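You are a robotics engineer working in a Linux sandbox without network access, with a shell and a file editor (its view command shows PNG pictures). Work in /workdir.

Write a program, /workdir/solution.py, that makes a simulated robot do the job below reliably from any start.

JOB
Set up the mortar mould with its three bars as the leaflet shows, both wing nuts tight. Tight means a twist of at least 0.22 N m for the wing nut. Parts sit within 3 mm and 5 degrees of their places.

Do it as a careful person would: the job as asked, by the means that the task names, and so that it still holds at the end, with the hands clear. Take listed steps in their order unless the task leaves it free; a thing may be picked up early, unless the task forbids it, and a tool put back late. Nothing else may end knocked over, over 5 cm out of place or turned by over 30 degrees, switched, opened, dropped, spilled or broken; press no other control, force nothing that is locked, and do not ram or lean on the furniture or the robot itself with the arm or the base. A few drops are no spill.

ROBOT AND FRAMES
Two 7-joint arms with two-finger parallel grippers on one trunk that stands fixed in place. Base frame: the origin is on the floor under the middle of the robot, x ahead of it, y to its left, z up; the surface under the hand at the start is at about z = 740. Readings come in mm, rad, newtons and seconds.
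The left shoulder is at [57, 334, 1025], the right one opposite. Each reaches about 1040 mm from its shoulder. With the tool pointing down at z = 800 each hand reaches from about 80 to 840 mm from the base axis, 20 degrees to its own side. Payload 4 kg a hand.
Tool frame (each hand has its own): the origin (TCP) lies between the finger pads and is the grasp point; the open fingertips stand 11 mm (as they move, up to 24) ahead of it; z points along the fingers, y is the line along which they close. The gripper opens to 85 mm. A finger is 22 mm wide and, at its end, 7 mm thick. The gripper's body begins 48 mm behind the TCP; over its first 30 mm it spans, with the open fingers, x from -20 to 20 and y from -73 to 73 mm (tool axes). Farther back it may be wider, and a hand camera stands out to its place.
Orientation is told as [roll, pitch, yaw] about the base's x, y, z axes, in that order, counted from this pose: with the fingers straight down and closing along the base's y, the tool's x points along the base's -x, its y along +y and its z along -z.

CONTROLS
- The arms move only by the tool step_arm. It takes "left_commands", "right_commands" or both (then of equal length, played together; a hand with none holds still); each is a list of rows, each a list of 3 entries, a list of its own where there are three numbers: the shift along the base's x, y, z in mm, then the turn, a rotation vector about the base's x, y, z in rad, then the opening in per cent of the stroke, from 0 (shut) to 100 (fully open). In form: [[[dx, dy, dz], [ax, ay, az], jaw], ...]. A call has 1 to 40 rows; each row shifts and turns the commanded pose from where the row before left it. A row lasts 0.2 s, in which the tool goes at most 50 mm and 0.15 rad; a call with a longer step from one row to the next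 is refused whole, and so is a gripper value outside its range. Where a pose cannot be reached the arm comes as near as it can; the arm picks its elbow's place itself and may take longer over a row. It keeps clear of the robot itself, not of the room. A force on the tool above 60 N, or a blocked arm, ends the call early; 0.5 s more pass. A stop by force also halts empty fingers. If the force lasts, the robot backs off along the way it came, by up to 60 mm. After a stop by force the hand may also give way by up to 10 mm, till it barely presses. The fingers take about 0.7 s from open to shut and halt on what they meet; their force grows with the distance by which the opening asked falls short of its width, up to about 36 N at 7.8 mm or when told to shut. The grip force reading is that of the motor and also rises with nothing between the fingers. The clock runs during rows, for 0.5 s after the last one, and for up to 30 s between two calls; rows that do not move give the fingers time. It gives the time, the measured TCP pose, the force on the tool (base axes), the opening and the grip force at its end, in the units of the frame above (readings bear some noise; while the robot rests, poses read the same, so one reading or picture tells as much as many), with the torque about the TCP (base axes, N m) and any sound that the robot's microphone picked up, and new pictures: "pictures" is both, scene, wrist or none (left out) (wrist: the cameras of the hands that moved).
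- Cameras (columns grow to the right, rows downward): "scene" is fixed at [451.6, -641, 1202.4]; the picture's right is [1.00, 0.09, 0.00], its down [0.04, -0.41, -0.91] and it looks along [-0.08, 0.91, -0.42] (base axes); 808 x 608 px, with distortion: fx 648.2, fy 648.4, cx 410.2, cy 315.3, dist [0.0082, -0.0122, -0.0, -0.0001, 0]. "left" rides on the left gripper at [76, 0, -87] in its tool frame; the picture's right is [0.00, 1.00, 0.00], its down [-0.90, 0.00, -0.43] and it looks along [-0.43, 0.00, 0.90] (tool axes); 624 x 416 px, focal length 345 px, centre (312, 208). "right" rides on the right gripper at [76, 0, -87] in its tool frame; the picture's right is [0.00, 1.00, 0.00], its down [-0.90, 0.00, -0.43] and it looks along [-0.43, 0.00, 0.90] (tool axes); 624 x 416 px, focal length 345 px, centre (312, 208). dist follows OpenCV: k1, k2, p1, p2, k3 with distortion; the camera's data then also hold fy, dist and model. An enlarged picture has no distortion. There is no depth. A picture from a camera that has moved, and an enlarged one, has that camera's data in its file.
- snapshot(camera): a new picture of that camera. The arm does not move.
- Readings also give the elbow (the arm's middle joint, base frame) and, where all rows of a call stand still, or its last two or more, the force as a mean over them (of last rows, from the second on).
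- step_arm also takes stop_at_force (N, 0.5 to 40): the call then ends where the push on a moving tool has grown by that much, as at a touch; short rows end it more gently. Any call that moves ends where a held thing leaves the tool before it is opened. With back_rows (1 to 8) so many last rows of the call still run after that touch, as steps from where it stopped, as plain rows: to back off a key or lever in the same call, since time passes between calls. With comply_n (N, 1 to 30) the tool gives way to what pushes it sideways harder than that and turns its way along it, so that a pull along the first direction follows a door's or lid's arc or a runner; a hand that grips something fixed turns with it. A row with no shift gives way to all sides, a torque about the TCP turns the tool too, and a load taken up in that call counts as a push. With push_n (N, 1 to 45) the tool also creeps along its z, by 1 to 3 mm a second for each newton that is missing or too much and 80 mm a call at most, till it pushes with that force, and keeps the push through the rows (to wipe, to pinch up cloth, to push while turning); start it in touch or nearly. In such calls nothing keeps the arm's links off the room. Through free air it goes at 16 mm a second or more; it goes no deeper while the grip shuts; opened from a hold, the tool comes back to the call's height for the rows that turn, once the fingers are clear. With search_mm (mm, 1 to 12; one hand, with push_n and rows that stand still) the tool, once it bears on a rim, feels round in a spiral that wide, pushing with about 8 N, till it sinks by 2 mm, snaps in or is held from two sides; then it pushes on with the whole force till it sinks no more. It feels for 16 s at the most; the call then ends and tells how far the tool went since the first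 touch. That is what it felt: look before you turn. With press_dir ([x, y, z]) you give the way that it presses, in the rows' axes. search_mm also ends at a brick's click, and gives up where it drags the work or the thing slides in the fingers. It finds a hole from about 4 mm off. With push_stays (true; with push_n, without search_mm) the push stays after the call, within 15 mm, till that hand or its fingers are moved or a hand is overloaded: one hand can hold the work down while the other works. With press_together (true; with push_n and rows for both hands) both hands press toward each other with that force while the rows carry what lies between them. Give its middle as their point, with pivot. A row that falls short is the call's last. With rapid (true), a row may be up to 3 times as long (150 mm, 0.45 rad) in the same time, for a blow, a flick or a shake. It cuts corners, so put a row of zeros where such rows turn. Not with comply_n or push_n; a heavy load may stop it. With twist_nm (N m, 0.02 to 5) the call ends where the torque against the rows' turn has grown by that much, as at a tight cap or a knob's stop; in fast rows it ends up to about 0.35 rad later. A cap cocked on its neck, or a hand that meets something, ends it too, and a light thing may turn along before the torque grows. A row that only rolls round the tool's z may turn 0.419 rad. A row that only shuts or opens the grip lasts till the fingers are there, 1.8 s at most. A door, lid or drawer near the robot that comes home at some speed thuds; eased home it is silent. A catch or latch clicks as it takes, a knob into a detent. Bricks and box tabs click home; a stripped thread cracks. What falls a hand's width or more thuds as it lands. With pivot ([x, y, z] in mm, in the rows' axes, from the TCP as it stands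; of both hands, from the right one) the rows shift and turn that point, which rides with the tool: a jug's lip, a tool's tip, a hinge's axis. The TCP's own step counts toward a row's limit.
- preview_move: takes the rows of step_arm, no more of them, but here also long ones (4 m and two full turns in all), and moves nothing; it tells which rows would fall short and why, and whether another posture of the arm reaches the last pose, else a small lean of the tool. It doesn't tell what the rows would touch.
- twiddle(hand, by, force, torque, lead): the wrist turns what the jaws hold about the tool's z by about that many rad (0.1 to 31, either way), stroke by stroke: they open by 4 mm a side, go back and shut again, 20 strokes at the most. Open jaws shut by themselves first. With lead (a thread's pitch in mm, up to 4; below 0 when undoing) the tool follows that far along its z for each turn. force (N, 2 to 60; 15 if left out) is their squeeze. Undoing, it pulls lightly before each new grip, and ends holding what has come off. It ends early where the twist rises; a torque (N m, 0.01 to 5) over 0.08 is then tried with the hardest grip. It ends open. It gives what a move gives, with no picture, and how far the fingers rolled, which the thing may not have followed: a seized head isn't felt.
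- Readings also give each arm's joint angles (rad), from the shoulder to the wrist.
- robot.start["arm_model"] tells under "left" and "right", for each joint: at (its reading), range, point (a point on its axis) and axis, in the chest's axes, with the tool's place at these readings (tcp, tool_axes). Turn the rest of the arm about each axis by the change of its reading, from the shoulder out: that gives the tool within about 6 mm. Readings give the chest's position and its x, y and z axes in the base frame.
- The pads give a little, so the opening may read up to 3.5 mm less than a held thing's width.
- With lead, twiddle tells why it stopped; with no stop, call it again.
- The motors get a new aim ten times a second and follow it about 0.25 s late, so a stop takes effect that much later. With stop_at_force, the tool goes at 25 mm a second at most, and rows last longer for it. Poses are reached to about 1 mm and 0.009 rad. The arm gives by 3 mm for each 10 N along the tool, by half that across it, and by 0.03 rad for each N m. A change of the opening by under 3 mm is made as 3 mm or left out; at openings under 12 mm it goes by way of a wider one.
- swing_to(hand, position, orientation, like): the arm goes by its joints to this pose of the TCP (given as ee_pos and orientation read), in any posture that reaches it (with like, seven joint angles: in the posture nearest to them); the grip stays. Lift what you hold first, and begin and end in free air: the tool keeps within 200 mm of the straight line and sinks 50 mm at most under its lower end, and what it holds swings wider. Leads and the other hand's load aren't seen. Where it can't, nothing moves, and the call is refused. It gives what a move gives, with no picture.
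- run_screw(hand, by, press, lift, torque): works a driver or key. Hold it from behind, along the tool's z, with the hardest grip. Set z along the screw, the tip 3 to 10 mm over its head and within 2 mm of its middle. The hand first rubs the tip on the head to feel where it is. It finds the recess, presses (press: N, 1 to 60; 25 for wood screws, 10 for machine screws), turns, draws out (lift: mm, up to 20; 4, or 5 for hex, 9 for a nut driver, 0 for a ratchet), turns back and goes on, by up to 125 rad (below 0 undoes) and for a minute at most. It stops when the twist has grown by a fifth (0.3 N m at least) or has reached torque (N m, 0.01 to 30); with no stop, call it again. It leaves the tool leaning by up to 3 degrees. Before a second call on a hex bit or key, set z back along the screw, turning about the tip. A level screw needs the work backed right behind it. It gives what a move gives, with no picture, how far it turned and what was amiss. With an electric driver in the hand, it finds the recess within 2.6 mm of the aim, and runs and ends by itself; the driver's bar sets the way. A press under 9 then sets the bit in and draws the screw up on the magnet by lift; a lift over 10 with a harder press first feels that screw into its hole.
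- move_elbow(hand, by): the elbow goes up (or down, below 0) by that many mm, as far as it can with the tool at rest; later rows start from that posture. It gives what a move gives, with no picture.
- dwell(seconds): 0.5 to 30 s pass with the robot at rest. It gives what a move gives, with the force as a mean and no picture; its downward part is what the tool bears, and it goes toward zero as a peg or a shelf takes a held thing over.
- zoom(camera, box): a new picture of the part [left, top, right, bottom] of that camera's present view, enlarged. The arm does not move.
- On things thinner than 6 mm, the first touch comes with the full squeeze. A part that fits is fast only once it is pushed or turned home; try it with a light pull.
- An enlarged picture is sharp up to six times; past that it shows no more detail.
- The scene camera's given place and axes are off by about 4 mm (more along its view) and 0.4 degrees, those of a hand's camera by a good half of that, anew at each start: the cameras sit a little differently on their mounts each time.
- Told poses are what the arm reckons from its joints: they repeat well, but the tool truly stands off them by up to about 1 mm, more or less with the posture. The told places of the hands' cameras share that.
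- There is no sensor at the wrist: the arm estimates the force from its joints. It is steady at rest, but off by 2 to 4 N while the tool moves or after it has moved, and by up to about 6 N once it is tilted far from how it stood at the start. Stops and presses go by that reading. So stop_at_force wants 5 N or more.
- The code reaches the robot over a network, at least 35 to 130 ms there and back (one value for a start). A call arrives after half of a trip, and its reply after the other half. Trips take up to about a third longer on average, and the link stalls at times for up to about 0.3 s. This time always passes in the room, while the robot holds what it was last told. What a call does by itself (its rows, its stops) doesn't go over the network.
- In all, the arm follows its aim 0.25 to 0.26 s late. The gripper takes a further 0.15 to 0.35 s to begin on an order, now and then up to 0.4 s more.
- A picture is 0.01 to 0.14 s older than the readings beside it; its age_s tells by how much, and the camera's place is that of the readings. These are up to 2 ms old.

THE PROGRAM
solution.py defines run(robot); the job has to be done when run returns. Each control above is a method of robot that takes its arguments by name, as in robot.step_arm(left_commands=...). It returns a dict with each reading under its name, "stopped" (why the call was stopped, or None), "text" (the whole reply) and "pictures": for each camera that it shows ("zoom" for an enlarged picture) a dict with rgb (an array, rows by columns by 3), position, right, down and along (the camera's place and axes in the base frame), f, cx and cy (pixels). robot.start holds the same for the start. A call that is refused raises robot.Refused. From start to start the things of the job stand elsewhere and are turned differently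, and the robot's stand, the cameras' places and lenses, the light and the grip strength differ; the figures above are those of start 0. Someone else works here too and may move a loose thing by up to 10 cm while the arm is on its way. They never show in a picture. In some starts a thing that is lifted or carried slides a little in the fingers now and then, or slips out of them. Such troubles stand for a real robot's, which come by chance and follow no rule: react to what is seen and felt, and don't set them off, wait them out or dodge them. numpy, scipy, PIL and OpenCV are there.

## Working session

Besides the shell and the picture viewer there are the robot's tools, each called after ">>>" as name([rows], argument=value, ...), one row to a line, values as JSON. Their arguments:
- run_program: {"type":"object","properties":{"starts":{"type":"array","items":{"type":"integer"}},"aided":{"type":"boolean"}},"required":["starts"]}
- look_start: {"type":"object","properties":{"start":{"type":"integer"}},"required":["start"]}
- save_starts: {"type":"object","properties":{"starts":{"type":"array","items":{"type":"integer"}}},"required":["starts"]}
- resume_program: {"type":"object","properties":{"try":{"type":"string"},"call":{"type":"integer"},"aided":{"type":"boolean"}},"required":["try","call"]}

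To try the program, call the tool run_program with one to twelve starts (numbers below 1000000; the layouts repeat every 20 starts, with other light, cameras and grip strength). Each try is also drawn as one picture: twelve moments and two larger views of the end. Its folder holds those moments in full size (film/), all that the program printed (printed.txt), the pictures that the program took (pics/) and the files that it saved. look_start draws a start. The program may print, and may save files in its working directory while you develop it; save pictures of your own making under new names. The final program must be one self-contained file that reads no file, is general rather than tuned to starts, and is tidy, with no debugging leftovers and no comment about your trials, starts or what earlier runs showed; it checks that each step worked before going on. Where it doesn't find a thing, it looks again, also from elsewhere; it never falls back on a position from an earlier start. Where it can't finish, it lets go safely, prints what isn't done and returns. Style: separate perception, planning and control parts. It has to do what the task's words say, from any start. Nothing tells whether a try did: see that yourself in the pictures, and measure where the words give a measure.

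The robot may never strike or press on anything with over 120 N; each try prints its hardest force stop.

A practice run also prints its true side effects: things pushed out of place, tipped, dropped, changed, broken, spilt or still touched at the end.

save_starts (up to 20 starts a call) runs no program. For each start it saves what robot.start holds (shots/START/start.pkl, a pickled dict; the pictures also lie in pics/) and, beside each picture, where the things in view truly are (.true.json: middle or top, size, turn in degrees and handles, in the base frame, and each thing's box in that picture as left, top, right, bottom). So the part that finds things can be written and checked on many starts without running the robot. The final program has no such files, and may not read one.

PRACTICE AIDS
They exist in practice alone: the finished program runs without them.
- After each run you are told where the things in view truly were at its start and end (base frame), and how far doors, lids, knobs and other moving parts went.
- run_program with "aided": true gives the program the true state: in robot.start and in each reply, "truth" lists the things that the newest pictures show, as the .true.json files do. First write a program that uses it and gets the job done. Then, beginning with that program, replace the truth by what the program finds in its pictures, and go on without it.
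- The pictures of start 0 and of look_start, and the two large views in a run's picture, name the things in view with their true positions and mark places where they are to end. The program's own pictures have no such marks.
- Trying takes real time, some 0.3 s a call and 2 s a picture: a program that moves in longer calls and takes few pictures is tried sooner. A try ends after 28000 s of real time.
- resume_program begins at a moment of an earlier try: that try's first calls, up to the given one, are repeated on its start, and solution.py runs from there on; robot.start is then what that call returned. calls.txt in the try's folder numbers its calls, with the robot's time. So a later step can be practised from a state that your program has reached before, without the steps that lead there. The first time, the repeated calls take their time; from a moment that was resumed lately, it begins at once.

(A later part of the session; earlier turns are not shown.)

```bash
cd /workdir; cat src/70_job.py src/90_main.py
```

```text
# ======================================================================================
# Control: the job
# ======================================================================================

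STATIONS = {
    "left": [(400, 100, 90), (400, 310, 90), (400, 520, 90), (570, 560, 270), (570, 350, 270),
             (570, 140, 270)],
    "right": [(400, -330, 90), (400, -110, 90), (570, -70, 270), (570, -280, 270)],
}
ROUNDS = [(0, 0, 0), (70, -90, 90), (0, -50, -90)]
SURVEY_HEIGHT = 1040.0
PARKED = {side: level(420, y, SURVEY_HEIGHT, np.pi) @ DOWN for side, y in (("left", 520), ("right", -460))}
TRIES = 5
PROBES = [(0, 0), (0, 0), (1, 0), (-1, 0), (0, 1), (0, -1)]


class Job:
    def __init__(self, robot):
        self.arms = {side: Arm(robot, side) for side in ("left", "right")}
        self.reaches = {side: arm.reach for side, arm in self.arms.items()}
        self.bench = Bench()
        self.measurer = None

    # ---- moving about

    def room(self, *without):
        things = [thing for thing in self.bench.things if thing not in without]
        return Room(self.bench.table, self.bench.left_edge + 40, things)

    def travel(self, arm, goal):
        """Takes the hand to the goal, with the other one out of its way."""
        for other in self.arms.values():
            parked = other.reach.eased(PARKED[other.side])
            if other is not arm and distance(other.aim, parked) > 50:
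                self.go(other, parked)
        self.go(arm, goal)

    def go(self, arm, goal):
        load = arm.load.shape.solids_at(inverse(arm.hold)) if arm.load else ()
        opening = max(arm.opening, arm.jaw * FULL_OPENING / 100)
        poses = route(arm.reach, arm.aim, goal, arm.joints[6], self.room(arm.load), opening, load)
        if poses is None:
            raise Setback(f"the {arm.side} arm has no free way")
        arm.move(*poses)
        arm.keep_elbow_up()

    def hover(self, arm, tool, height):
        """Takes the open hand to the lowest free pose that is at least height above the given one."""
        room = self.room()
        for up in range(height, 400, 15):
            goal = arm.reach.eased(raised(tool, up))
            if room.clearance(goal, FULL_OPENING) > 14:
                arm.set_jaws(FULL_OPENING)
                return self.travel(arm, goal)
        raise Setback(f"the {arm.side} hand has no room")

    # ---- finding things

    def survey(self, dx=0, dy=0, dyaw=0):
        """Pictures of the whole table from above."""
        views = []
        for side, stations in STATIONS.items():
            arm = self.arms[side]
            arm.set_jaws(FULL_OPENING)
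            own = []
            for x, y, yaw in stations:
                self.travel(arm, arm.reach.eased(level(x + dx, y + dy, SURVEY_HEIGHT, (yaw + dyaw) * DEG) @ DOWN))
                own.append(arm.look())
                if not len(self.bench.spots):
                    arm.camera.wood = wood_colour(own)
                    self.bench.note_edge(own[-1])
                    self.reaches["left"].leftmost = self.bench.left_edge - 110
            if not len(self.bench.spots):
                mount_from_pads(own)
            views += own
        return views

    def look_round(self, place):
        """Pictures of the table round a place, from three sides."""
        tools = [level(*place[:2], self.bench.table, yaw * DEG) @ DOWN for yaw in range(0, 360, 30)]
        arm = min(self.arms.values(), key=lambda arm: np.linalg.norm(place - arm.reach.shoulder))
        views = []
        for roll in (-2.0, 0.0, 2.0):
            self.hover(arm, min(tools, key=lambda tool: abs(arm.reach.roll(raised(tool, 190)) - roll)), 190)
            views.append(arm.look())
        return views

    def find(self, shapes):
        """Looks for what is lost, first where it was, until no thing of these shapes is missing."""
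        bench = self.bench
        for thing in list(bench.lost):
            if thing in bench.lost and thing.frame is not None:
                place = thing.middle()
                bench.revise(self.look_round(place), (place[:2] - 160, place[:2] + 160))
        for offsets in ROUNDS:
            if not any(thing.shape in shapes for thing in bench.lost):
                return
            views = self.survey(*offsets)
            if not len(bench.spots):
                bench.map_table(views)
            bench.revise(views, WORK_AREA)
        for thing in bench.lost:
            if thing.shape in shapes:
                raise Setback(f"the {thing.name} is not to be seen")

    def measure_mould(self, view, marks, spread=NEARBY):
        if not self.bench.follow_mould(marks, view, spread):
            raise Setback("the mould is not where it was")

    def measure_hold(self, arm, view):
        if not self.bench.follow_load(arm.load, arm.tool @ inverse(arm.hold), view):
            raise Setback(f"the {arm.load.name} is not seen between the fingers")
        arm.hold = inverse(arm.load.frame) @ arm.tool

    # ---- taking up and setting down

    def lift_for(self, thing):
        """How far the thing has to rise to be clear of what it stands in."""
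        sunk = thing.holder.skin()[:, 2].max() - thing.frame[2, 3] if thing.holder else 0.0
        return 15.0 + max(sunk, 0.0)

    def plan(self, things, grips, goals, entry):
        plans = [plan_transfer(self.reaches, thing, grips, goals, self.room(thing), self.lift_for(thing), entry)
                 for thing in things]
        return min(filter(None, plans), key=lambda plan: plan.cost, default=None)

    def pick(self, arm, thing, grip):
        self.hover(arm, thing.frame @ grip.hold, 70)
        for height in (30, 0):
            before = thing.frame
            if not self.bench.follow(thing, arm.look()) or angle_between(before, thing.frame) > 1:
                raise Setback(f"the {thing.name} is not where it was")
            arm.set_jaws(grip.opening)
            if not arm.move(raised(thing.frame @ grip.hold, height), pace=5, stop_at_force=10):
                self.bench.forget(thing)
                raise Setback(f"the hand met something on its way down to the {thing.name}")
        arm.work_jaws(0)
        arm.grip = grip
        if not arm.holding():
            self.bench.forget(thing)
            raise Setback(f"the fingers missed the {thing.name}")
        lift = self.lift_for(thing)
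        off_centre = (inverse(arm.tool) @ thing.frame @ grip.hold)[1, 3]
        arm.load, arm.origin = thing, Thing(thing.shape, thing.frame, thing.holder, thing.seat)
        arm.hold = inverse(thing.frame) @ arm.tool @ shift(y=off_centre)
        thing.holder = thing.seat = None
        arm.move(raised(arm.aim, lift), pace=8)

    def let_go(self, arm):
        """Opens the fingers and draws them up and away."""
        arm.load = None
        arm.work_jaws(arm.grip.release)
        arm.move(raised(arm.aim, 30), pace=15)
        arm.set_jaws(FULL_OPENING)
        arm.move(arm.reach.eased(raised(arm.aim, 40)))

    def set_down(self, arm, goal):
        """Leaves the load as goal (a Thing) says."""
        entry = self.lift_for(goal)
        self.travel(arm, raised(goal.frame, entry + 5) @ arm.hold)
        for height in (entry - 8, 0):
            self.bench.follow_load(arm.load, arm.tool @ inverse(arm.hold), arm.look())
            arm.hold = inverse(arm.load.frame) @ arm.tool
            if not arm.move(raised(goal.frame, height) @ arm.hold, pace=2, stop_at_force=7):
                break
        self.bench.put(arm.load, goal.frame, goal.holder, goal.seat)
        self.let_go(arm)

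    def rearrange(self, things, goals):
        """Moves one of the things to a bare spot from which it is a step nearer to the goals:
        upright if that can be done, or else lying where it can be stood up."""
        shape = things[0].shape
        grips = GRIPS[shape] + RIGHTING_GRIPS.get(shape, [])
        rests = [stance.rest for stance in LAID_OUT + FALLEN if stance.shape is shape]
        for rest in sorted(rests, key=lambda rest: -rest[2, 2]):
            places = self.room().resting_places(shape, rest, self.bench.spots, things[0].middle())
            untried = list(places)
            while plan := self.plan(things, grips, untried, 20):
                place = Thing(shape, untried.pop(plan.goal))
                if self.plan([place], grips, goals, 20):
                    self.pick(self.arms[plan.side], plan.thing, plan.grip)
                    return self.set_down(self.arms[plan.side], place)
            goals = places
        raise Setback(f"the {shape.name} cannot be gripped where it lies")

    def free_hands(self):
        """Puts back what is still held, draws the hands up and parks them."""
        for arm in self.arms.values():
            if arm.load and arm.holding():
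                self.set_down(arm, arm.origin)
            if arm.load:
                arm.load.frame = arm.tool @ inverse(arm.hold)
                self.bench.forget(arm.load)
            if arm.jaw < 100:
                self.let_go(arm)
            if arm.aim[2, 3] < SURVEY_HEIGHT - 40:
                with suppress(Setback):
                    arm.move(arm.reach.eased(raised(arm.aim, SURVEY_HEIGHT - arm.aim[2, 3])))
        for side in ("right", "left"):
            arm = self.arms[side]
            with suppress(Setback):
                arm.swing(arm.reach.eased(PARKED[side]))

    # ---- building in

    def fetch(self, step):
        """Picks up a part for the step so that it can be built in; gives the arm and the seat."""
        bench = self.bench
        for _ in range(3):
            parts = bench.loose(step.shape)
            goals = [raised(bench.base.frame @ seat, step.entry - step.depth) for seat in step.seats]
            plan = self.plan(parts, GRIPS[step.shape], goals, step.depth + 20)
            if plan:
                arm = self.arms[plan.side]
                if self.measurer is not arm:
                    self.hover(arm, goals[plan.goal] @ plan.grip.hold, 70)
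                    self.measure_mould(arm.look(), KIT)
                    self.measurer = arm
                self.pick(arm, plan.thing, plan.grip)
                return arm, step.seats[plan.goal]
            self.rearrange(parts, goals)
        raise Setback(f"no hand can bring the {step.shape.name} to its place")

    def insert(self, arm, step, seat):
        """Lowers the load into the seat, as far as the fingers have room to go along."""
        def above(height, probe=(0, 0)):
            return raised(self.bench.base.frame @ shift(*probe) @ seat, height) @ arm.hold

        def height():
            return arm.tool[2, 3] - above(0)[2, 3]

        arm.load.holder, arm.load.seat = self.bench.base, seat
        self.travel(arm, above(step.entry + 18))
        room, low = self.room(arm.load), step.entry - step.depth
        while low > 0 and room.clearance(above(low - 1), arm.grip.release) > 2.5:
            low -= 1
        for probe in PROBES:
            for _ in range(2):
                view = arm.look()
                self.measure_hold(arm, view)
                self.measure_mould(view, step.marks, NEARBY / 2)
                arm.trim(above(step.entry + 3, probe))
            arm.aim = above(step.entry + 3, probe)
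            arm.move(above(low or -2, probe), pace=2, stop_at_force=8)
            if height() > step.entry - 4:
                arm.rest(3, push_n=8, search_mm=2, press_dir=[0, 0, -1])
                arm.aim = arm.tool
            if step.entry - 4 > height() > step.entry - step.depth + 3:
                arm.move(raised(arm.aim, low - height()), pace=2, stop_at_force=20)
            if height() < step.entry - step.depth + 3:
                return
            arm.move(above(step.entry + 4, probe), pace=5)
        raise Setback(f"the {step.shape.name} does not go in")

    def inspect(self, part, step):
        """How far the part stands above its seat."""
        arm = self.measurer
        if distance(arm.aim, part.frame) > 200:
            self.hover(arm, max((part.frame @ grip.hold for grip in GRIPS[part.shape] if not grip.cost),
                                key=lambda tool: -abs(arm.reach.roll(tool))), 70)
        view = arm.look()
        self.measure_mould(view, step.marks)
        height = self.bench.above_seat(part, view)
        if height is None:
            raise Setback(f"the {part.name} is not in its place")
        return height

    def build_in(self, step):
        bench = self.bench
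        self.find((BASE, step.shape))
        part = bench.seated(step.shape, step.seats[0])
        if part is None:
            arm, seat = self.fetch(step)
            part = arm.load
            self.insert(arm, step, seat)
            bench.put(part, bench.base.frame @ seat, bench.base, seat)
            self.let_go(arm)
        height = self.inspect(part, step)
        if part.shape is NUT:
            self.tighten(self.measurer, part)
            height = self.inspect(part, step)
        if height > 3.0:
            if part.shape is not NUT:
                bench.put(part, part.frame)
            raise Setback(f"the {part.name} stands {height:.0f} mm above its seat")

    def tighten(self, arm, nut):
        """Runs the nut down in half turns, gripping it by its boss, until it resists the twist."""
        arm.grip = GRIPS[NUT][0]
        aligned = raised(self.bench.base.frame @ nut.seat, 1) @ arm.grip.hold
        start = plan_strokes(arm.reach, self.room(nut), aligned)
        turned = (yaw_of(start) - yaw_of(aligned)) % np.pi
        self.hover(arm, start @ turn(turned * Z), 40)
        arm.set_jaws(CLEAR_OF_WINGS)
        arm.move(start @ turn(turned * Z), pace=5, stop_at_force=10)
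        for stroke in range(18):
            arm.work_jaws(0)
            if not arm.holding():
                raise Setback("the fingers missed the wing nut")
            if stroke < 2:
                arm.roll(np.pi - turned, 0.25, push_n=5, twist_nm=0.35)
            elif not arm.roll(np.pi, 0.3 if stroke < 7 else 0.1, twist_nm=0.35):
                break
            arm.work_jaws(CLEAR_OF_WINGS)
            arm.roll(-np.pi)
            arm.trim(start)
            turned = 0.0
        EXPERIMENT(self, arm)
        self.let_go(arm)

    def carry_out(self, step):
        for attempt in range(TRIES):
            try:
                if attempt or step is STEPS[0]:
                    self.free_hands()
                self.build_in(step)
                return True
            except Setback as setback:
                print(f"Setback with {step.title}: {setback}.")
        return False

    def withdraw(self):
        for _ in range(3):
            try:
                return self.free_hands()
            except Setback as setback:
                print(f"Setback with clearing the hands: {setback}.")


def run(robot):
    job, steps = Job(robot), list(STEPS)
    while steps and job.carry_out(steps[0]):
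        steps.pop(0)
    job.withdraw()
    print("Not done: " + "; ".join(step.title for step in steps) if steps else "The mould is set up.")
```

```bash
cd /workdir; cat src/10_geometry.py src/20_shapes.py src/25_models.py
```

```text
"""Sets up the mortar mould: walls, dividers, hopper frame, bar guide, wing nuts and bars.

Lengths are in mm, angles in rad and poses are 4x4 matrices in the robot's base frame.
"""
import itertools
from contextlib import suppress
from dataclasses import dataclass, field
from functools import cached_property, lru_cache

import cv2
import numpy as np
from scipy import ndimage
from scipy.spatial import ConvexHull
from scipy.spatial.transform import Rotation

# ======================================================================================
# Geometry
# ======================================================================================

X, Y, Z = np.eye(3)
DEG = np.pi / 180


def pose(position=(0, 0, 0), axes=None):
    result = np.eye(4)
    result[:3, 3] = position
    if axes is not None:
        result[:3, :3] = axes
    return result


def shift(x=0.0, y=0.0, z=0.0):
    return pose((x, y, z))


def turn(vector):
    return pose(axes=Rotation.from_rotvec(vector).as_matrix())


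def level(x, y, z, yaw):
    return shift(x, y, z) @ turn(yaw * Z)


def nudge(six):
    """The pose of a shift (first three numbers) and a rotation vector (last three)."""
    return shift(*six[:3]) @ turn(six[3:6])


def about(point, motion):
    """The motion, taken about the given point instead of the origin."""
    return pose(point) @ motion @ pose(-np.asarray(point, float))


def inverse(frame):
    return pose(-frame[:3, :3].T @ frame[:3, 3], frame[:3, :3].T)


def apply(frame, points):
    return np.asarray(points, float) @ frame[:3, :3].T + frame[:3, 3]


def place_of(frame):
    return frame[:3, 3].copy()


def yaw_of(frame):
    return np.arctan2(frame[1, 0], frame[0, 0])


def turn_between(first, second):
    return Rotation.from_matrix(second[:3, :3] @ first[:3, :3].T).as_rotvec()


def angle_between(first, second):
    return np.linalg.norm(turn_between(first, second))


def distance(first, second):
    return np.linalg.norm(first[:3, 3] - second[:3, 3])


def wrap(angle, period=2 * np.pi):
    return (angle + period / 2) % period - period / 2


def unit(vectors):
    vectors = np.asarray(vectors, float)
    return vectors / np.maximum(np.linalg.norm(vectors, axis=-1, keepdims=True), 1e-9)


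class Solid:
    """A convex body, given by its corners."""

    def __init__(self, corners, planes=None):
        self.corners = np.asarray(corners, float)
        if planes is None:
            planes = np.unique(ConvexHull(self.corners).equations.round(5), axis=0)
        self.planes = planes

    def moved(self, frame):
        return Solid(apply(frame, self.corners), self.planes @ inverse(frame))

    def gap(self, points):
        """How far the points are outside (a lower bound; below 0 inside)."""
        return (points @ self.planes[:, :3].T + self.planes[:, 3]).max(axis=-1)

    def hides(self, eye, points, margin):
        """Which lines from the eye to the points pass through the body, grown by the margin."""
        start = self.planes[:, :3] @ eye + self.planes[:, 3] - margin
        slope = (points - eye) @ self.planes[:, :3].T
        slope[np.abs(slope) < 1e-9] = 1e-9
        cut = -start / slope
        enters = np.where(slope < 0, cut, 0.0).max(axis=1)
        leaves = np.where(slope > 0, cut, 1.0).min(axis=1)
        return enters < leaves


def block(xs, ys, zs):
    return Solid(list(itertools.product(xs, ys, zs)))


def rectangle(half_x, half_y, x=0.0, y=0.0):
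    return [(x - half_x, y - half_y), (x + half_x, y - half_y),
            (x + half_x, y + half_y), (x - half_x, y + half_y)]


# ======================================================================================
# Models of the parts and of the gripper
# ======================================================================================


class Shape:
    """A thing's visible edges, as points along them, and the solids that it is made of.

    Each edge point has a tangent and the two faces that meet there, each as its normal and as
    the way across it to the next edge. Round flanks give an outline that depends on the view.
    """

    def __init__(self, name, spacing=3.0):
        self.name, self.spacing = name, spacing
        self.edges = np.zeros((0, 6, 3))
        self.tags = np.zeros(0, "U8")
        self.flanks, self.solids = [], []

    def _add(self, tag, *columns):
        rows = np.stack(np.broadcast_arrays(*columns), axis=1)
        self.edges = np.concatenate([self.edges, rows])
        self.tags = np.concatenate([self.tags, [tag] * len(rows)])

    def _line(self, tag, start, end, *faces):
        length = np.linalg.norm(end - start)
        count = max(2, round(length / self.spacing))
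        inset = min(1.2, 0.35 * length) / length
        along = np.linspace(inset, 1 - inset, count)[:, None]
        self._add(tag, start + along * (end - start), (end - start) / length, *faces)

    def mark(self, start, end, normal):
        """A line drawn on a face."""
        start, end = np.array(start, float), np.array(end, float)
        across = 6.0 * unit(np.cross(normal, end - start))
        self._line("mark", start, end, normal, across, normal, across)

    def prism(self, outline, low, high, tag="side", solid=True, across=6.0, frame=np.eye(4)):
        """An outline (anticlockwise round the material) drawn out along the frame's z."""
        ring = apply(frame, [(x, y, low) for x, y in outline])
        up = frame[:3, 2]
        rise = (high - low) * up
        for before, start, end in zip(np.roll(ring, 1, 0), ring, np.roll(ring, -1, 0)):
            out = unit(np.cross(end - start, up))
            self._line(tag, start + rise, end + rise, up, -across * out, out, -rise)
            self._line("foot", start, end, -up, -across * out, out, rise)
            if np.cross(start - before, end - start) @ up > 0:
                self._line("corner", start, start + rise, out, end - start,
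                           unit(np.cross(start - before, up)), before - start)
        if solid:
            self.solids.append(Solid(np.vstack([ring, ring + rise])))
        return self

    def _spokes(self, radius, frame):
        count = max(12, round(4 * np.pi * radius / self.spacing))
        angles = (np.arange(count) + 0.5) * 2 * np.pi / count
        return np.outer(np.cos(angles), frame[:3, 0]) + np.outer(np.sin(angles), frame[:3, 1])

    def hole(self, centre, radius, facing=1, tag="hole", frame=np.eye(4)):
        """The mouth of a hole in a face that looks up (1) or down (-1) the frame's z."""
        out, normal = self._spokes(radius, frame), facing * frame[:3, 2]
        self._add(tag, apply(frame, centre) + radius * out, np.cross(normal, out),
                  normal, 6.0 * out, normal, 6.0 * out)
        return self

    def rod(self, centre, low, high, radius, top_radius=None, rims=(True, True), tag="rod",
            frame=np.eye(4)):
        """A cylinder or cut cone along the frame's z, with or without its two rims as edges."""
        up = frame[:3, 2]
        ends = apply(frame, [(*centre, low), (*centre, high)])
        radii = (radius, top_radius or radius)
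        corners = []
        for end, size, facing, is_edge in zip(ends, radii, (-1, 1), rims):
            out = self._spokes(size, frame)
            if is_edge:
                self._add(tag + "rim", end + size * out, np.cross(up, out), facing * up,
                          -size * out, out, -facing * (high - low) * up)
            corners.append(end + size * self._spokes(0, frame))
        self.flanks.append((ends, radii, tag))
        self.solids.append(Solid(np.vstack(corners)))
        return self

    def outline(self, eye, pixel):
        """Points, tangents and tags of the edges that face the eye and stand clear of others.

        pixel is the angle that one pixel of the picture spans.
        """
        point, tangent, *faces = self.edges.transpose(1, 0, 2)
        reach = np.linalg.norm(eye - point, axis=1)
        sight = (eye - point) / reach[:, None]
        sideways = unit(np.cross(tangent, sight))
        seen, crowded = np.zeros(len(point), bool), np.zeros(len(point), bool)
        for normal, across in (faces[:2], faces[2:]):
            facing = np.sum(normal * sight, axis=1) > 0
            width = np.abs(np.sum(across * sideways, axis=1)) / (reach * pixel)
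            seen |= facing
            crowded |= facing & (width > 0.5) & (width < 2.5)
        keep = seen & ~crowded & (np.abs(np.sum(tangent * sight, axis=1)) < 0.95)
        points, tangents, tags = [point[keep]], [tangent[keep]], list(self.tags[keep])
        for ends, radii, tag in self.flanks:
            axis, length = unit(ends[1] - ends[0]), np.linalg.norm(ends[1] - ends[0])
            away = eye - ends[0]
            height, off_axis = away @ axis, away - (away @ axis) * axis
            spread = np.linalg.norm(off_axis)
            lean = (radii[0] + (radii[1] - radii[0]) * height / length) / max(spread, 1e-6)
            count = min(round(length / self.spacing) + 1,
                        int(length * spread / (away @ away) / pixel / 2.5))
            if abs(lean) > 0.7 or count < 1:
                continue
            along = ((np.arange(count) + 1) / (count + 1))[:, None]
            for side in (-1, 1):
                out = lean * off_axis + side * np.sqrt(1 - lean ** 2) * np.cross(axis, off_axis)
                low, high = ends + np.outer(radii, unit(out))
                points.append(low + along * (high - low))
                tangents.append(np.tile(unit(high - low), (count, 1)))
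                tags += [tag] * count
        return np.vstack(points), np.vstack(tangents), np.array(tags)

    def solids_at(self, frame):
        return [solid.moved(frame) for solid in self.solids]

    def join(self, other, frame):
        """Takes in another shape that stands at that pose."""
        edges = other.edges @ frame[:3, :3].T
        edges[:, 0] += frame[:3, 3]
        self.edges = np.concatenate([self.edges, edges])
        self.tags = np.concatenate([self.tags, other.tags])
        self.flanks += [(apply(frame, ends), radii, tag) for ends, radii, tag in other.flanks]
        self.solids += other.solids_at(frame)
        return self

    @cached_property
    def skin(self):
        """Points on the surface, close enough to each other to test for collisions."""
        points = [self.edges[::2, 0]] + [solid.corners for solid in self.solids]
        for ends, radii, _ in self.flanks:
            rings = np.linspace(*ends, 2 + int(np.linalg.norm(ends[1] - ends[0]) / 6))
            spokes = np.linalg.svd((ends[1] - ends[0])[None])[2][1:]
            points += [rings + side * radii[0] * spoke for spoke in spokes for side in (-1, 1)]
        return np.vstack(points)


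# A part's frame has its origin under its middle, x along its length and z up as it is built in.
PLATE_TOP, WALL_TOP, FRAME_TOP, GUIDE_TOP, STUD_TOP = 12.0, 52.0, 68.0, 80.0, 96.0
STUD_X, PIN_X, PIN_Y, PIN_TOP = 110.0, 86.0, 26.0, 24.0
GROOVES = (-72.0, -24.0, 24.0, 72.0)
BAR_HOLES = (-48.0, 0.0, 48.0)
COLLAR_LOW, COLLAR_HIGH = 58.0, 76.0
RACK_SLOTS, HOLDER_HOLES, HOLDER_FLOOR = (-66.0, -22.0, 22.0, 66.0), (-55.0, 0.0, 55.0), 6.0
WING = [(7.0, 2.6), (18.1, 8.4), (19.8, 20.3), (13.0, 21.2), (6.7, 11.2)]
BOSS_RADIUS, BOSS_HEIGHT = 8.4, 11.2
THREAD_PITCH = 1.25


def base_shape():
    shape = Shape("mould base").prism(rectangle(127.6, 49.6), 0, PLATE_TOP)
    for end in (-1, 1):
        stud = (end * STUD_X, 0)
        shape.rod(stud, PLATE_TOP, STUD_TOP - 1, 3.95, rims=(False, False), tag="stud")
        shape.rod(stud, STUD_TOP - 1, STUD_TOP, 3.9, 3.1, rims=(False, True), tag="stud")
        for side in (-1, 1):
            pin = (end * PIN_X, side * PIN_Y)
            shape.rod(pin, PLATE_TOP, PIN_TOP - 4, 3, rims=(False, False), tag="pin")
            shape.rod(pin, PIN_TOP - 4, PIN_TOP, 3, 1.75, rims=(False, True), tag="pin")
    return shape


def wall_shape():
    """The grooves are on the side of positive y."""
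    outline = [(-94, -6), (94, -6), (94, 6)]
    for x in GROOVES[::-1]:
        outline += [(x + 4.25, 6), (x + 4.25, 2), (x - 4.25, 2), (x - 4.25, 6)]
    shape = Shape("wall", 2.0).prism(outline + [(-94, 6)], 0, 40)
    for end in (-1, 1):
        shape.hole((end * PIN_X, 0, 39.8), 3.3).hole((end * PIN_X, 0, 0.2), 3.3, facing=-1)
    return shape


def frame_shape():
    half = [(98, -28), (122, -12), (122, 12), (98, 28)]
    shape = Shape("hopper frame").prism(half + [(-x, -y) for x, y in half], 0, 16, solid=False)
    shape.prism(rectangle(68, 21)[::-1], 0, 16, tag="window", solid=False)
    for end in (-1, 1):
        shape.hole((end * STUD_X, 0, 15.2), 4.5).hole((end * STUD_X, 0, 0.8), 4.5, facing=-1)
        shape.solids.append(block((-68, 68), (21 * end, 28 * end), (0, 16)))
        shape.solids.append(Solid([(end * x, y, z) for x, y in half + [(68, 28), (68, -28)]
                                   for z in (0, 15.3)]))
    return shape


def guide_shape():
    shape = Shape("bar guide").prism(rectangle(122, 9), 0, 12, solid=False)
    shape.solids.append(block((-122, 122), (-9, 9), (0, 11.3)))
    for x in (-STUD_X, *BAR_HOLES, STUD_X):
        shape.hole((x, 0, 11.2), 4.5).hole((x, 0, 0.8), 4.5, facing=-1)
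    return shape


def bar_shape(name):
    shape = Shape(name, 2.0).rod((0, 0), 0, COLLAR_LOW, 3.8, rims=(True, False), tag="shank")
    shape.rod((0, 0), COLLAR_LOW + 0.5, COLLAR_HIGH - 0.5, 8.4, tag="collar")
    return shape.rod((0, 0), COLLAR_HIGH - 0.5, 83.6, 4.0, rims=(False, True), tag="head")


def nut_shape():
    """The wings stand along x."""
    shape = Shape("wing nut", 1.5).rod((0, 0), 0.2, BOSS_HEIGHT - 0.2, BOSS_RADIUS, tag="boss")
    shape.hole((0, 0, BOSS_HEIGHT - 0.2), 4.4).hole((0, 0, 0.2), 4.4, facing=-1)
    for yaw in (0, np.pi):
        shape.prism(WING, -2.1, 2.1, tag="wing", frame=turn(yaw * Z) @ turn(90 * DEG * X))
    return shape


def rack_shape():
    shape = Shape("divider holder").prism(rectangle(90, 30), 0, 18, solid=False)
    shape.solids.append(block((-90, 90), (-30, 30), (0, 18)))
    return shape


BASE, WALL, FRAME, GUIDE, NUT = base_shape(), wall_shape(), frame_shape(), guide_shape(), nut_shape()
DIVIDER = Shape("divider", 2.0).prism(rectangle(3.85, 23.35), 0.1, 39.9)
BLACK_BAR, YELLOW_BAR = bar_shape("black bar"), bar_shape("yellow bar")
RACK, HOLDER = rack_shape(), Shape("bar holder").prism(rectangle(77, 26), 0, 32)

LEAFLET = Shape("leaflet", 8.0).prism([(0, 0), (193, 0), (153, 265)], -210, 210,
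                                      frame=pose(axes=np.column_stack([Y, Z, X])))

FULL_OPENING = 85.0


def fingertip(opening):
    """How far the fingertips stand ahead of the TCP."""
    return np.sqrt(57.5 ** 2 - (opening / 2 - 5.6) ** 2) - 33.0


def pads_shape(opening):
    """The edges of the finger pads that the hand's own camera sees, in the tool frame."""
    shape, tip = Shape("pads", 1.5), fingertip(opening)
    for side in (-1, 1):
        face = side * opening / 2
        for y in (face + side * 1.4, face + side * 6.6):
            shape.mark((11, y, tip - 36), (11, y, tip - 4), X)
        shape.mark((-11, face, tip - 34), (-11, face, tip - 5), -side * Y)
        shape.mark((-7, face, tip), (7, face, tip), -side * Y)
    return shape


def finger_solids(opening):
    """The fingers and their links in the tool frame."""
    face, tip = opening / 2, fingertip(opening)
    sections = (
        (11.0, [(face, tip), (face + 7.5, tip), (face, tip - 38), (face + 13, tip - 24),
                (face + 14, tip - 38)]),
        (13.5, [(face + 2, tip - 38), (face + 15, tip - 33), (face + 31, tip - 47),
                (face + 31, tip - 56), (face + 2, tip - 50)]),
        (19.5, [(face + 1.5, tip - 41), (face + 12, tip - 41), (face + 30, tip - 54),
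                (min(face + 58, 70), -80), (8, -80)]))
    return [Solid([(x, side * y, z) for x in (-half, half) for y, z in section])
            for side in (-1, 1) for half, section in sections]


PALM = block((-38, 38), (-38, 38), (-150, -68))
WRIST_SOLIDS = [PALM, block((-46, 46), (-46, 46), (-350, -150)),
                block((30, 102), (-24, 24), (-130, -70)), block((0, 85), (-48, 48), (-215, -155))]
```

```bash
cd /workdir; cat src/30_vision.py src/35_search.py
```

```text
# ======================================================================================
# Perception: fitting the models to the edges in a picture
# ======================================================================================


def log_colours(rgb):
    """Two tints, log(red / green) and log(blue / green), and the lightness of each pixel."""
    logs = np.log(cv2.GaussianBlur(rgb, (0, 0), 0.7) + 6)
    return np.dstack([logs[..., 0] - logs[..., 1], logs[..., 2] - logs[..., 1], logs.mean(axis=2)])


def edge_field(image, floor):
    """Edges as vectors at twice their angle, of length 1 where they are well above the floor."""
    image = np.atleast_3d(image)
    across, down = (ndimage.correlate1d(image, (-1, 0, 1), axis) for axis in (1, 0))
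    strength = np.sum(across ** 2 + down ** 2, axis=2, keepdims=True) + floor ** 2
    return np.dstack([np.sum(across ** 2 - down ** 2, axis=2),
                      np.sum(2 * across * down, axis=2)]) / strength


@dataclass
class Camera:
    """A hand's camera: its pose in the tool frame and the colour that it sees the table in."""
    lens: np.ndarray
    wood: np.ndarray = None


class View:
    """A picture of a hand's camera with its pose and the fingers that are in its way."""

    def __init__(self, picture, tool, camera, opening):
        self.rgb = np.ascontiguousarray(picture["rgb"]).astype(np.float32)
        self.tool, self.camera, self.opening = tool, camera, opening
        self.focal = picture["f"]
        self.centre = np.array([picture["cx"], picture["cy"]]) - 0.5
        self.size = np.array(self.rgb.shape[1::-1])
        self.blockers = [solid.moved(tool) for solid in finger_solids(opening) + [PALM]]

    @property
    def frame(self):
        return self.tool @ self.camera.lens

    @cached_property
    def tints(self):
        return (log_colours(self.rgb) - self.camera.wood).astype(np.float32)

    @cached_property
    def edges(self):
        return edge_field(np.log(cv2.GaussianBlur(self.rgb, (0, 0), 1.0) + 12), 0.12).astype(np.float32)

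    def pixels(self, points, frame=None):
        local = apply(inverse(self.frame if frame is None else frame), points)
        return self.centre + self.focal * local[..., :2] / np.maximum(local[..., 2:], 1.0)

    def colours(self, pixels, image=None):
        pixels = np.asarray(pixels, np.float32)
        grid = pixels.reshape(len(pixels), -1, 2)
        values = cv2.remap(self.rgb if image is None else image, grid[..., 0], grid[..., 1],
                           cv2.INTER_LINEAR, borderMode=cv2.BORDER_REPLICATE)
        return values.reshape(*pixels.shape[:-1], -1)

    def shows(self, points, solids=(), fingers=True):
        """Which points are in the picture with nothing in front of them."""
        pixels, eye = self.pixels(points), self.frame[:3, 3]
        clear = np.all((pixels > 3) & (pixels < self.size - 4), axis=1)
        for group, margin in ((self.blockers if fingers else (), 1.0), (solids, -0.25)):
            for solid in group:
                clear[clear] = ~solid.hides(eye, points[clear], margin)
        return clear


class Trace:
    """The edges of a shape at a pose, as a view should show them, and what it does show there."""

    STEP = 0.5
    FAINTEST = 2.0

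    def __init__(self, view, shape, frame, others=()):
        self.view = view
        points, tangents, tags = shape.outline(apply(inverse(frame), view.frame[:3, 3]),
                                               1 / view.focal)
        keep = view.shows(apply(frame, points), shape.solids_at(frame) + list(others),
                          fingers=shape.name != "pads")
        self.points, self.tags = points[keep], tags[keep]
        self.pixels = view.pixels(apply(frame, self.points))
        self.along = unit(view.pixels(apply(frame, self.points + 0.1 * tangents[keep])) - self.pixels)
        self.normals = self.along[:, ::-1] * (1, -1)
        self.targets, self.weights = self.pixels, np.zeros(len(self.points))

    def merit(self, frames):
        """For each of the poses: on how many of the points the view has an edge of their slant."""
        if not len(self.points):
            return np.zeros(len(frames))
        points = self.points @ frames[:, :3, :3].transpose(0, 2, 1) + frames[:, None, :3, 3]
        x, y = self.normals.T
        slant = np.column_stack([x * x - y * y, 2 * x * y])
        return np.sum(self.view.colours(self.view.pixels(points), self.view.edges) * slant, axis=(1, 2))

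    def search(self, reach):
        """Finds the likeliest edge within reach (pixels) of each point."""
        if not len(self.points):
            return self
        offsets = np.arange(-reach - 1, reach + 1.01, self.STEP)
        line = self.pixels[:, None] + offsets[:, None] * self.normals[:, None]
        profile = sum(self.view.colours(line + side * self.along[:, None]) for side in (-1, 0, 1)) / 3
        change = np.linalg.norm(profile[:, 2:] - profile[:, :-2], axis=2) / np.sqrt(3)
        left, middle, right = change[:, :-2], change[:, 1:-1], change[:, 2:]
        peaks = (middle >= left) & (middle > right) & (middle > self.FAINTEST)
        merit = peaks * np.sqrt(middle) * np.exp(-0.5 * (offsets[2:-2] / (0.7 * reach)) ** 2)
        rows, best = np.arange(len(change)), merit.argmax(axis=1)
        left, middle, right = left[rows, best], middle[rows, best], right[rows, best]
        fraction = 0.5 * (left - right) / np.minimum(left - 2 * middle + right, -1e-6)
        found = offsets[best + 2] + self.STEP * np.clip(fraction, -1, 1)
        self.targets = self.pixels + found[:, None] * self.normals
        self.weights = peaks[rows, best] * middle / (middle + 6.0)
        return self

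    def misfit(self, frame, camera=None):
        pixels = self.view.pixels(apply(frame, self.points), camera)
        return np.sum((pixels - self.targets) * self.normals, axis=1)


def solve(misfit, weights, start, spread, tolerance):
    """Robust least squares for misfit(x) in pixels, with x known to within spread of zero."""
    steps = np.diag(spread * 1e-3)
    base = misfit(start)
    slopes = np.column_stack([(misfit(start + step) - base) / 1e-3 for step in steps])
    change = np.zeros(len(start))
    for width in (4 * tolerance, 2 * tolerance, tolerance, tolerance, tolerance):
        weight = weights / (1 + ((base + slopes @ change) / width) ** 2) ** 2
        normal = slopes.T @ (weight[:, None] * slopes) + np.eye(len(start))
        change = -np.linalg.solve(normal, slopes.T @ (weight * base) + start / spread)
    return start + change * spread, np.sqrt(np.diag(np.linalg.inv(normal))) * spread


ON_TABLE = np.array([5.0, 5.0, 0.3, 1e-4, 1e-4, 0.1])


@dataclass
class Fit:
    """A fitted pose, the share of its edges that the views bear out, and how sure each number is."""
    frame: np.ndarray
    support: float
    seen: int
    doubt: np.ndarray


def fit(shape, frame, views, spread=ON_TABLE, others=(), reaches=(5, 3, 2), axes=None, trials=None):
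    """Moves the shape onto the edges that the views show.

    spread tells how far it may shift along and turn about the axes (a pose; level by default).
    trials are such shifts and turns, of which the best is the one to start from.
    """
    axes = pose(place_of(frame)) if axes is None else axes
    moved = lambda six: axes @ nudge(six) @ inverse(axes) @ frame
    six = np.zeros(6)
    if trials is not None:
        frames = np.tile(np.eye(4), (len(trials), 1, 1))
        frames[:, :3, :3], frames[:, :3, 3] = Rotation.from_rotvec(trials[:, 3:]).as_matrix(), trials[:, :3]
        frames = axes @ frames @ inverse(axes) @ frame
        merit = sum(Trace(view, shape, frame, others).merit(frames) for view in views)
        six = trials[np.argmax(merit * np.exp(-0.02 * np.sum((trials / spread) ** 2, axis=1)))]
    for reach in reaches:
        traces = [Trace(view, shape, moved(six), others).search(reach) for view in views]
        weights = np.concatenate([trace.weights for trace in traces])
        if len(weights) < 6:
            return Fit(frame, 0.0, len(weights), spread)
        misfit = lambda six: np.concatenate([trace.misfit(moved(six)) for trace in traces])
        six, doubt = solve(misfit, weights, six, spread, 0.25 * reach)
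    close = np.exp(-0.5 * (misfit(six) / (0.4 * reach)) ** 2)
    return Fit(moved(six), np.mean(np.clip(3 * weights - 0.6, 0, 1) * close), len(weights), doubt)


def lattice(*ranges):
    """All combinations of six numbers, each given as (half its range, its step) or as 0."""
    values = [np.arange(-span[0], span[0] + span[1] / 2, span[1]) if span else [0.0] for span in ranges]
    return np.stack(np.meshgrid(*values), axis=-1).reshape(-1, 6)


def mount_from_pads(views):
    """Corrects a camera's place on its hand by where it sees the open fingers."""
    camera, opening = views[0].camera, views[0].opening
    rgb = np.median([view.rgb for view in views], axis=0)
    picture = {"rgb": rgb, "f": views[0].focal, "cx": views[0].centre[0] + 0.5,
               "cy": views[0].centre[1] + 0.5}
    found = fit(pads_shape(opening), pose(), [View(picture, pose(), camera, opening)],
                np.array([2.5, 2.5, 4.0, 0.004, 0.004, 0.004]), axes=camera.lens, reaches=(4, 3, 2, 2),
                trials=lattice((7.2, 0.6), (7.2, 0.6), (10.5, 1.5), 0, 0, 0))
    camera.lens = inverse(found.frame) @ camera.lens
    return found


# ======================================================================================
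# Perception: finding things on the table
# ======================================================================================

# Tints are log(red / green) and log(blue / green), counted from those of the wooden table.
TINTS = {"wood": (0.0, 0.0), "grey": (-0.15, 0.26), "red": (0.76, 0.11), "blue": (-0.64, 0.72),
         "brass": (0.07, -0.33), "yellow": (0.07, -1.0)}


def wood_colour(views):
    colours = np.vstack([log_colours(view.rgb)[::4, ::4].reshape(-1, 3) for view in views])
    red, blue, light = colours.T
    woody = (red > 0.02) & (red < 0.5) & (blue < -0.15) & (blue > -0.8) & (light > 4.0)
    return np.median(colours[woody], axis=0)


def tint_share(colours, names):
    """How surely each colour is one of the named tints, from 0 to 1."""
    if names == ("white",):
        return tint_share(colours, ("grey",)) * np.clip(1 + 4 * colours[..., 2], 0, 1)
    away = {name: np.linalg.norm(colours[..., :2] - tint, axis=-1) for name, tint in TINTS.items()}
    wanted = np.min([away[name] for name in names], axis=0)
    other = np.min([away[name] for name in away if name not in names], axis=0)
    return np.clip(0.5 + (other - wanted) / 0.25, 0, 1)


def footprint(outlines, yaw, cell, half):
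    """The share of each cell of a square grid that the turned convex outlines cover."""
    fine = 4
    mask = np.zeros((fine * (2 * half + 1),) * 2, np.uint8)
    for corners in outlines:
        spots = (np.array(corners) @ turn(yaw * Z)[:2, :2].T / cell + half + 0.5) * fine - 0.5
        cv2.fillConvexPoly(mask, cv2.convexHull(np.round(spots).astype(np.int32)), 1)
    return cv2.resize(mask.astype(np.float32), None, fx=1 / fine, fy=1 / fine,
                      interpolation=cv2.INTER_AREA)


@dataclass(eq=False)
class Stance:
    """One way in which a shape rests on a level surface, and how it then looks from above."""
    shape: Shape
    tints: tuple
    height: float
    period: float = np.pi
    rest: np.ndarray = field(default_factory=pose)
    cell: float = 2.5

    @cached_property
    def outlines(self):
        return [solid.corners[:, :2] for solid in self.shape.solids_at(self.rest)]

    @cached_property
    def radius(self):
        return np.linalg.norm(np.vstack(self.outlines), axis=1).max()

    def chart(self, views, grid):
        return plan_view(views, grid, self.tints)

    def template(self, yaw, half):
        inside = footprint(self.outlines, yaw, self.cell, half)
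        around = cv2.dilate(inside, cv2.getStructuringElement(cv2.MORPH_ELLIPSE, (7, 7))) - inside
        edges = edge_field(cv2.GaussianBlur(inside, (0, 0), 0.6), 0.6)
        return np.dstack([inside / inside.sum(), around / around.sum(),
                          2 * edges / np.linalg.norm(edges, axis=2).sum()]).astype(np.float32) / 4


class BoardStance(Stance):
    """The leaning leaflet is told by the white margin at its foot, with wood in front of it."""

    outlines, apron = [rectangle(210, 8, y=10)], [rectangle(210, 8, y=-10)]

    def chart(self, views, grid):
        return np.dstack([plan_view(views, grid, tints)[..., 0] for tints in (self.tints, ("wood",))])

    def template(self, yaw, half):
        strips = np.dstack([footprint(part, yaw, self.cell, half) for part in (self.outlines, self.apron)])
        return strips / strips.sum()


def plan_view(views, grid, tints):
    """For points of a level plane: whether all views show the tints there, whether some view
    shows something else, and the edges on which the views agree."""
    points = grid.reshape(-1, 3)
    count, share, other = np.zeros((3, *grid.shape[:2]), np.float32)
    edges = np.zeros((*grid.shape[:2], 2), np.float32)
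    for view in views:
        seen = view.shows(points).reshape(count.shape)
        if not seen.any():
            continue
        colours = view.colours(view.pixels(grid), view.tints)
        here = tint_share(colours, tints)
        count += seen
        share += seen * here
        other = np.maximum(other, seen * (1 - here))
        edges += ndimage.binary_erosion(seen)[..., None] * edge_field(colours * (1, 1, 0.5), 0.15)
    votes = np.maximum(count, 1)
    return np.dstack([(2 * share - count) / votes, (2 * other - 1) * (count > 0),
                      edges / votes[..., None]]).astype(np.float32)


def level_grid(area, height, cell, border=0):
    xs, ys = (np.arange(low - border * cell, high + (border + 1) * cell, cell) for low, high in zip(*area))
    return np.dstack([*np.meshgrid(xs, ys), np.full((len(ys), len(xs)), height)])


def candidates(stance, views, area, floor, count):
    """The poses within the area (low and high corner) that match the plan view best."""
    half = int(stance.radius / stance.cell) + 5
    grid = level_grid(area, floor + stance.height, stance.cell, half)
    chart, grid = stance.chart(views, grid), grid[half:-half, half:-half]
    steps = int(np.ceil(stance.period / min(1.6 * stance.cell / stance.radius, 12 * DEG)))
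    best, best_yaw = np.full(grid.shape[:2], -9.0), 0.0
    for yaw in np.arange(steps) * stance.period / steps:
        score = cv2.matchTemplate(chart, stance.template(yaw, half), cv2.TM_CCORR)
        best, best_yaw = np.maximum(best, score), np.where(score > best, yaw, best_yaw)
    peaks = best == ndimage.maximum_filter(best, int(16 / stance.cell) | 1)
    return [(best[peaks][index], level(*grid[peaks][index, :2], floor, best_yaw[peaks][index]) @ stance.rest)
            for index in np.argsort(-best[peaks])[:count]]
```

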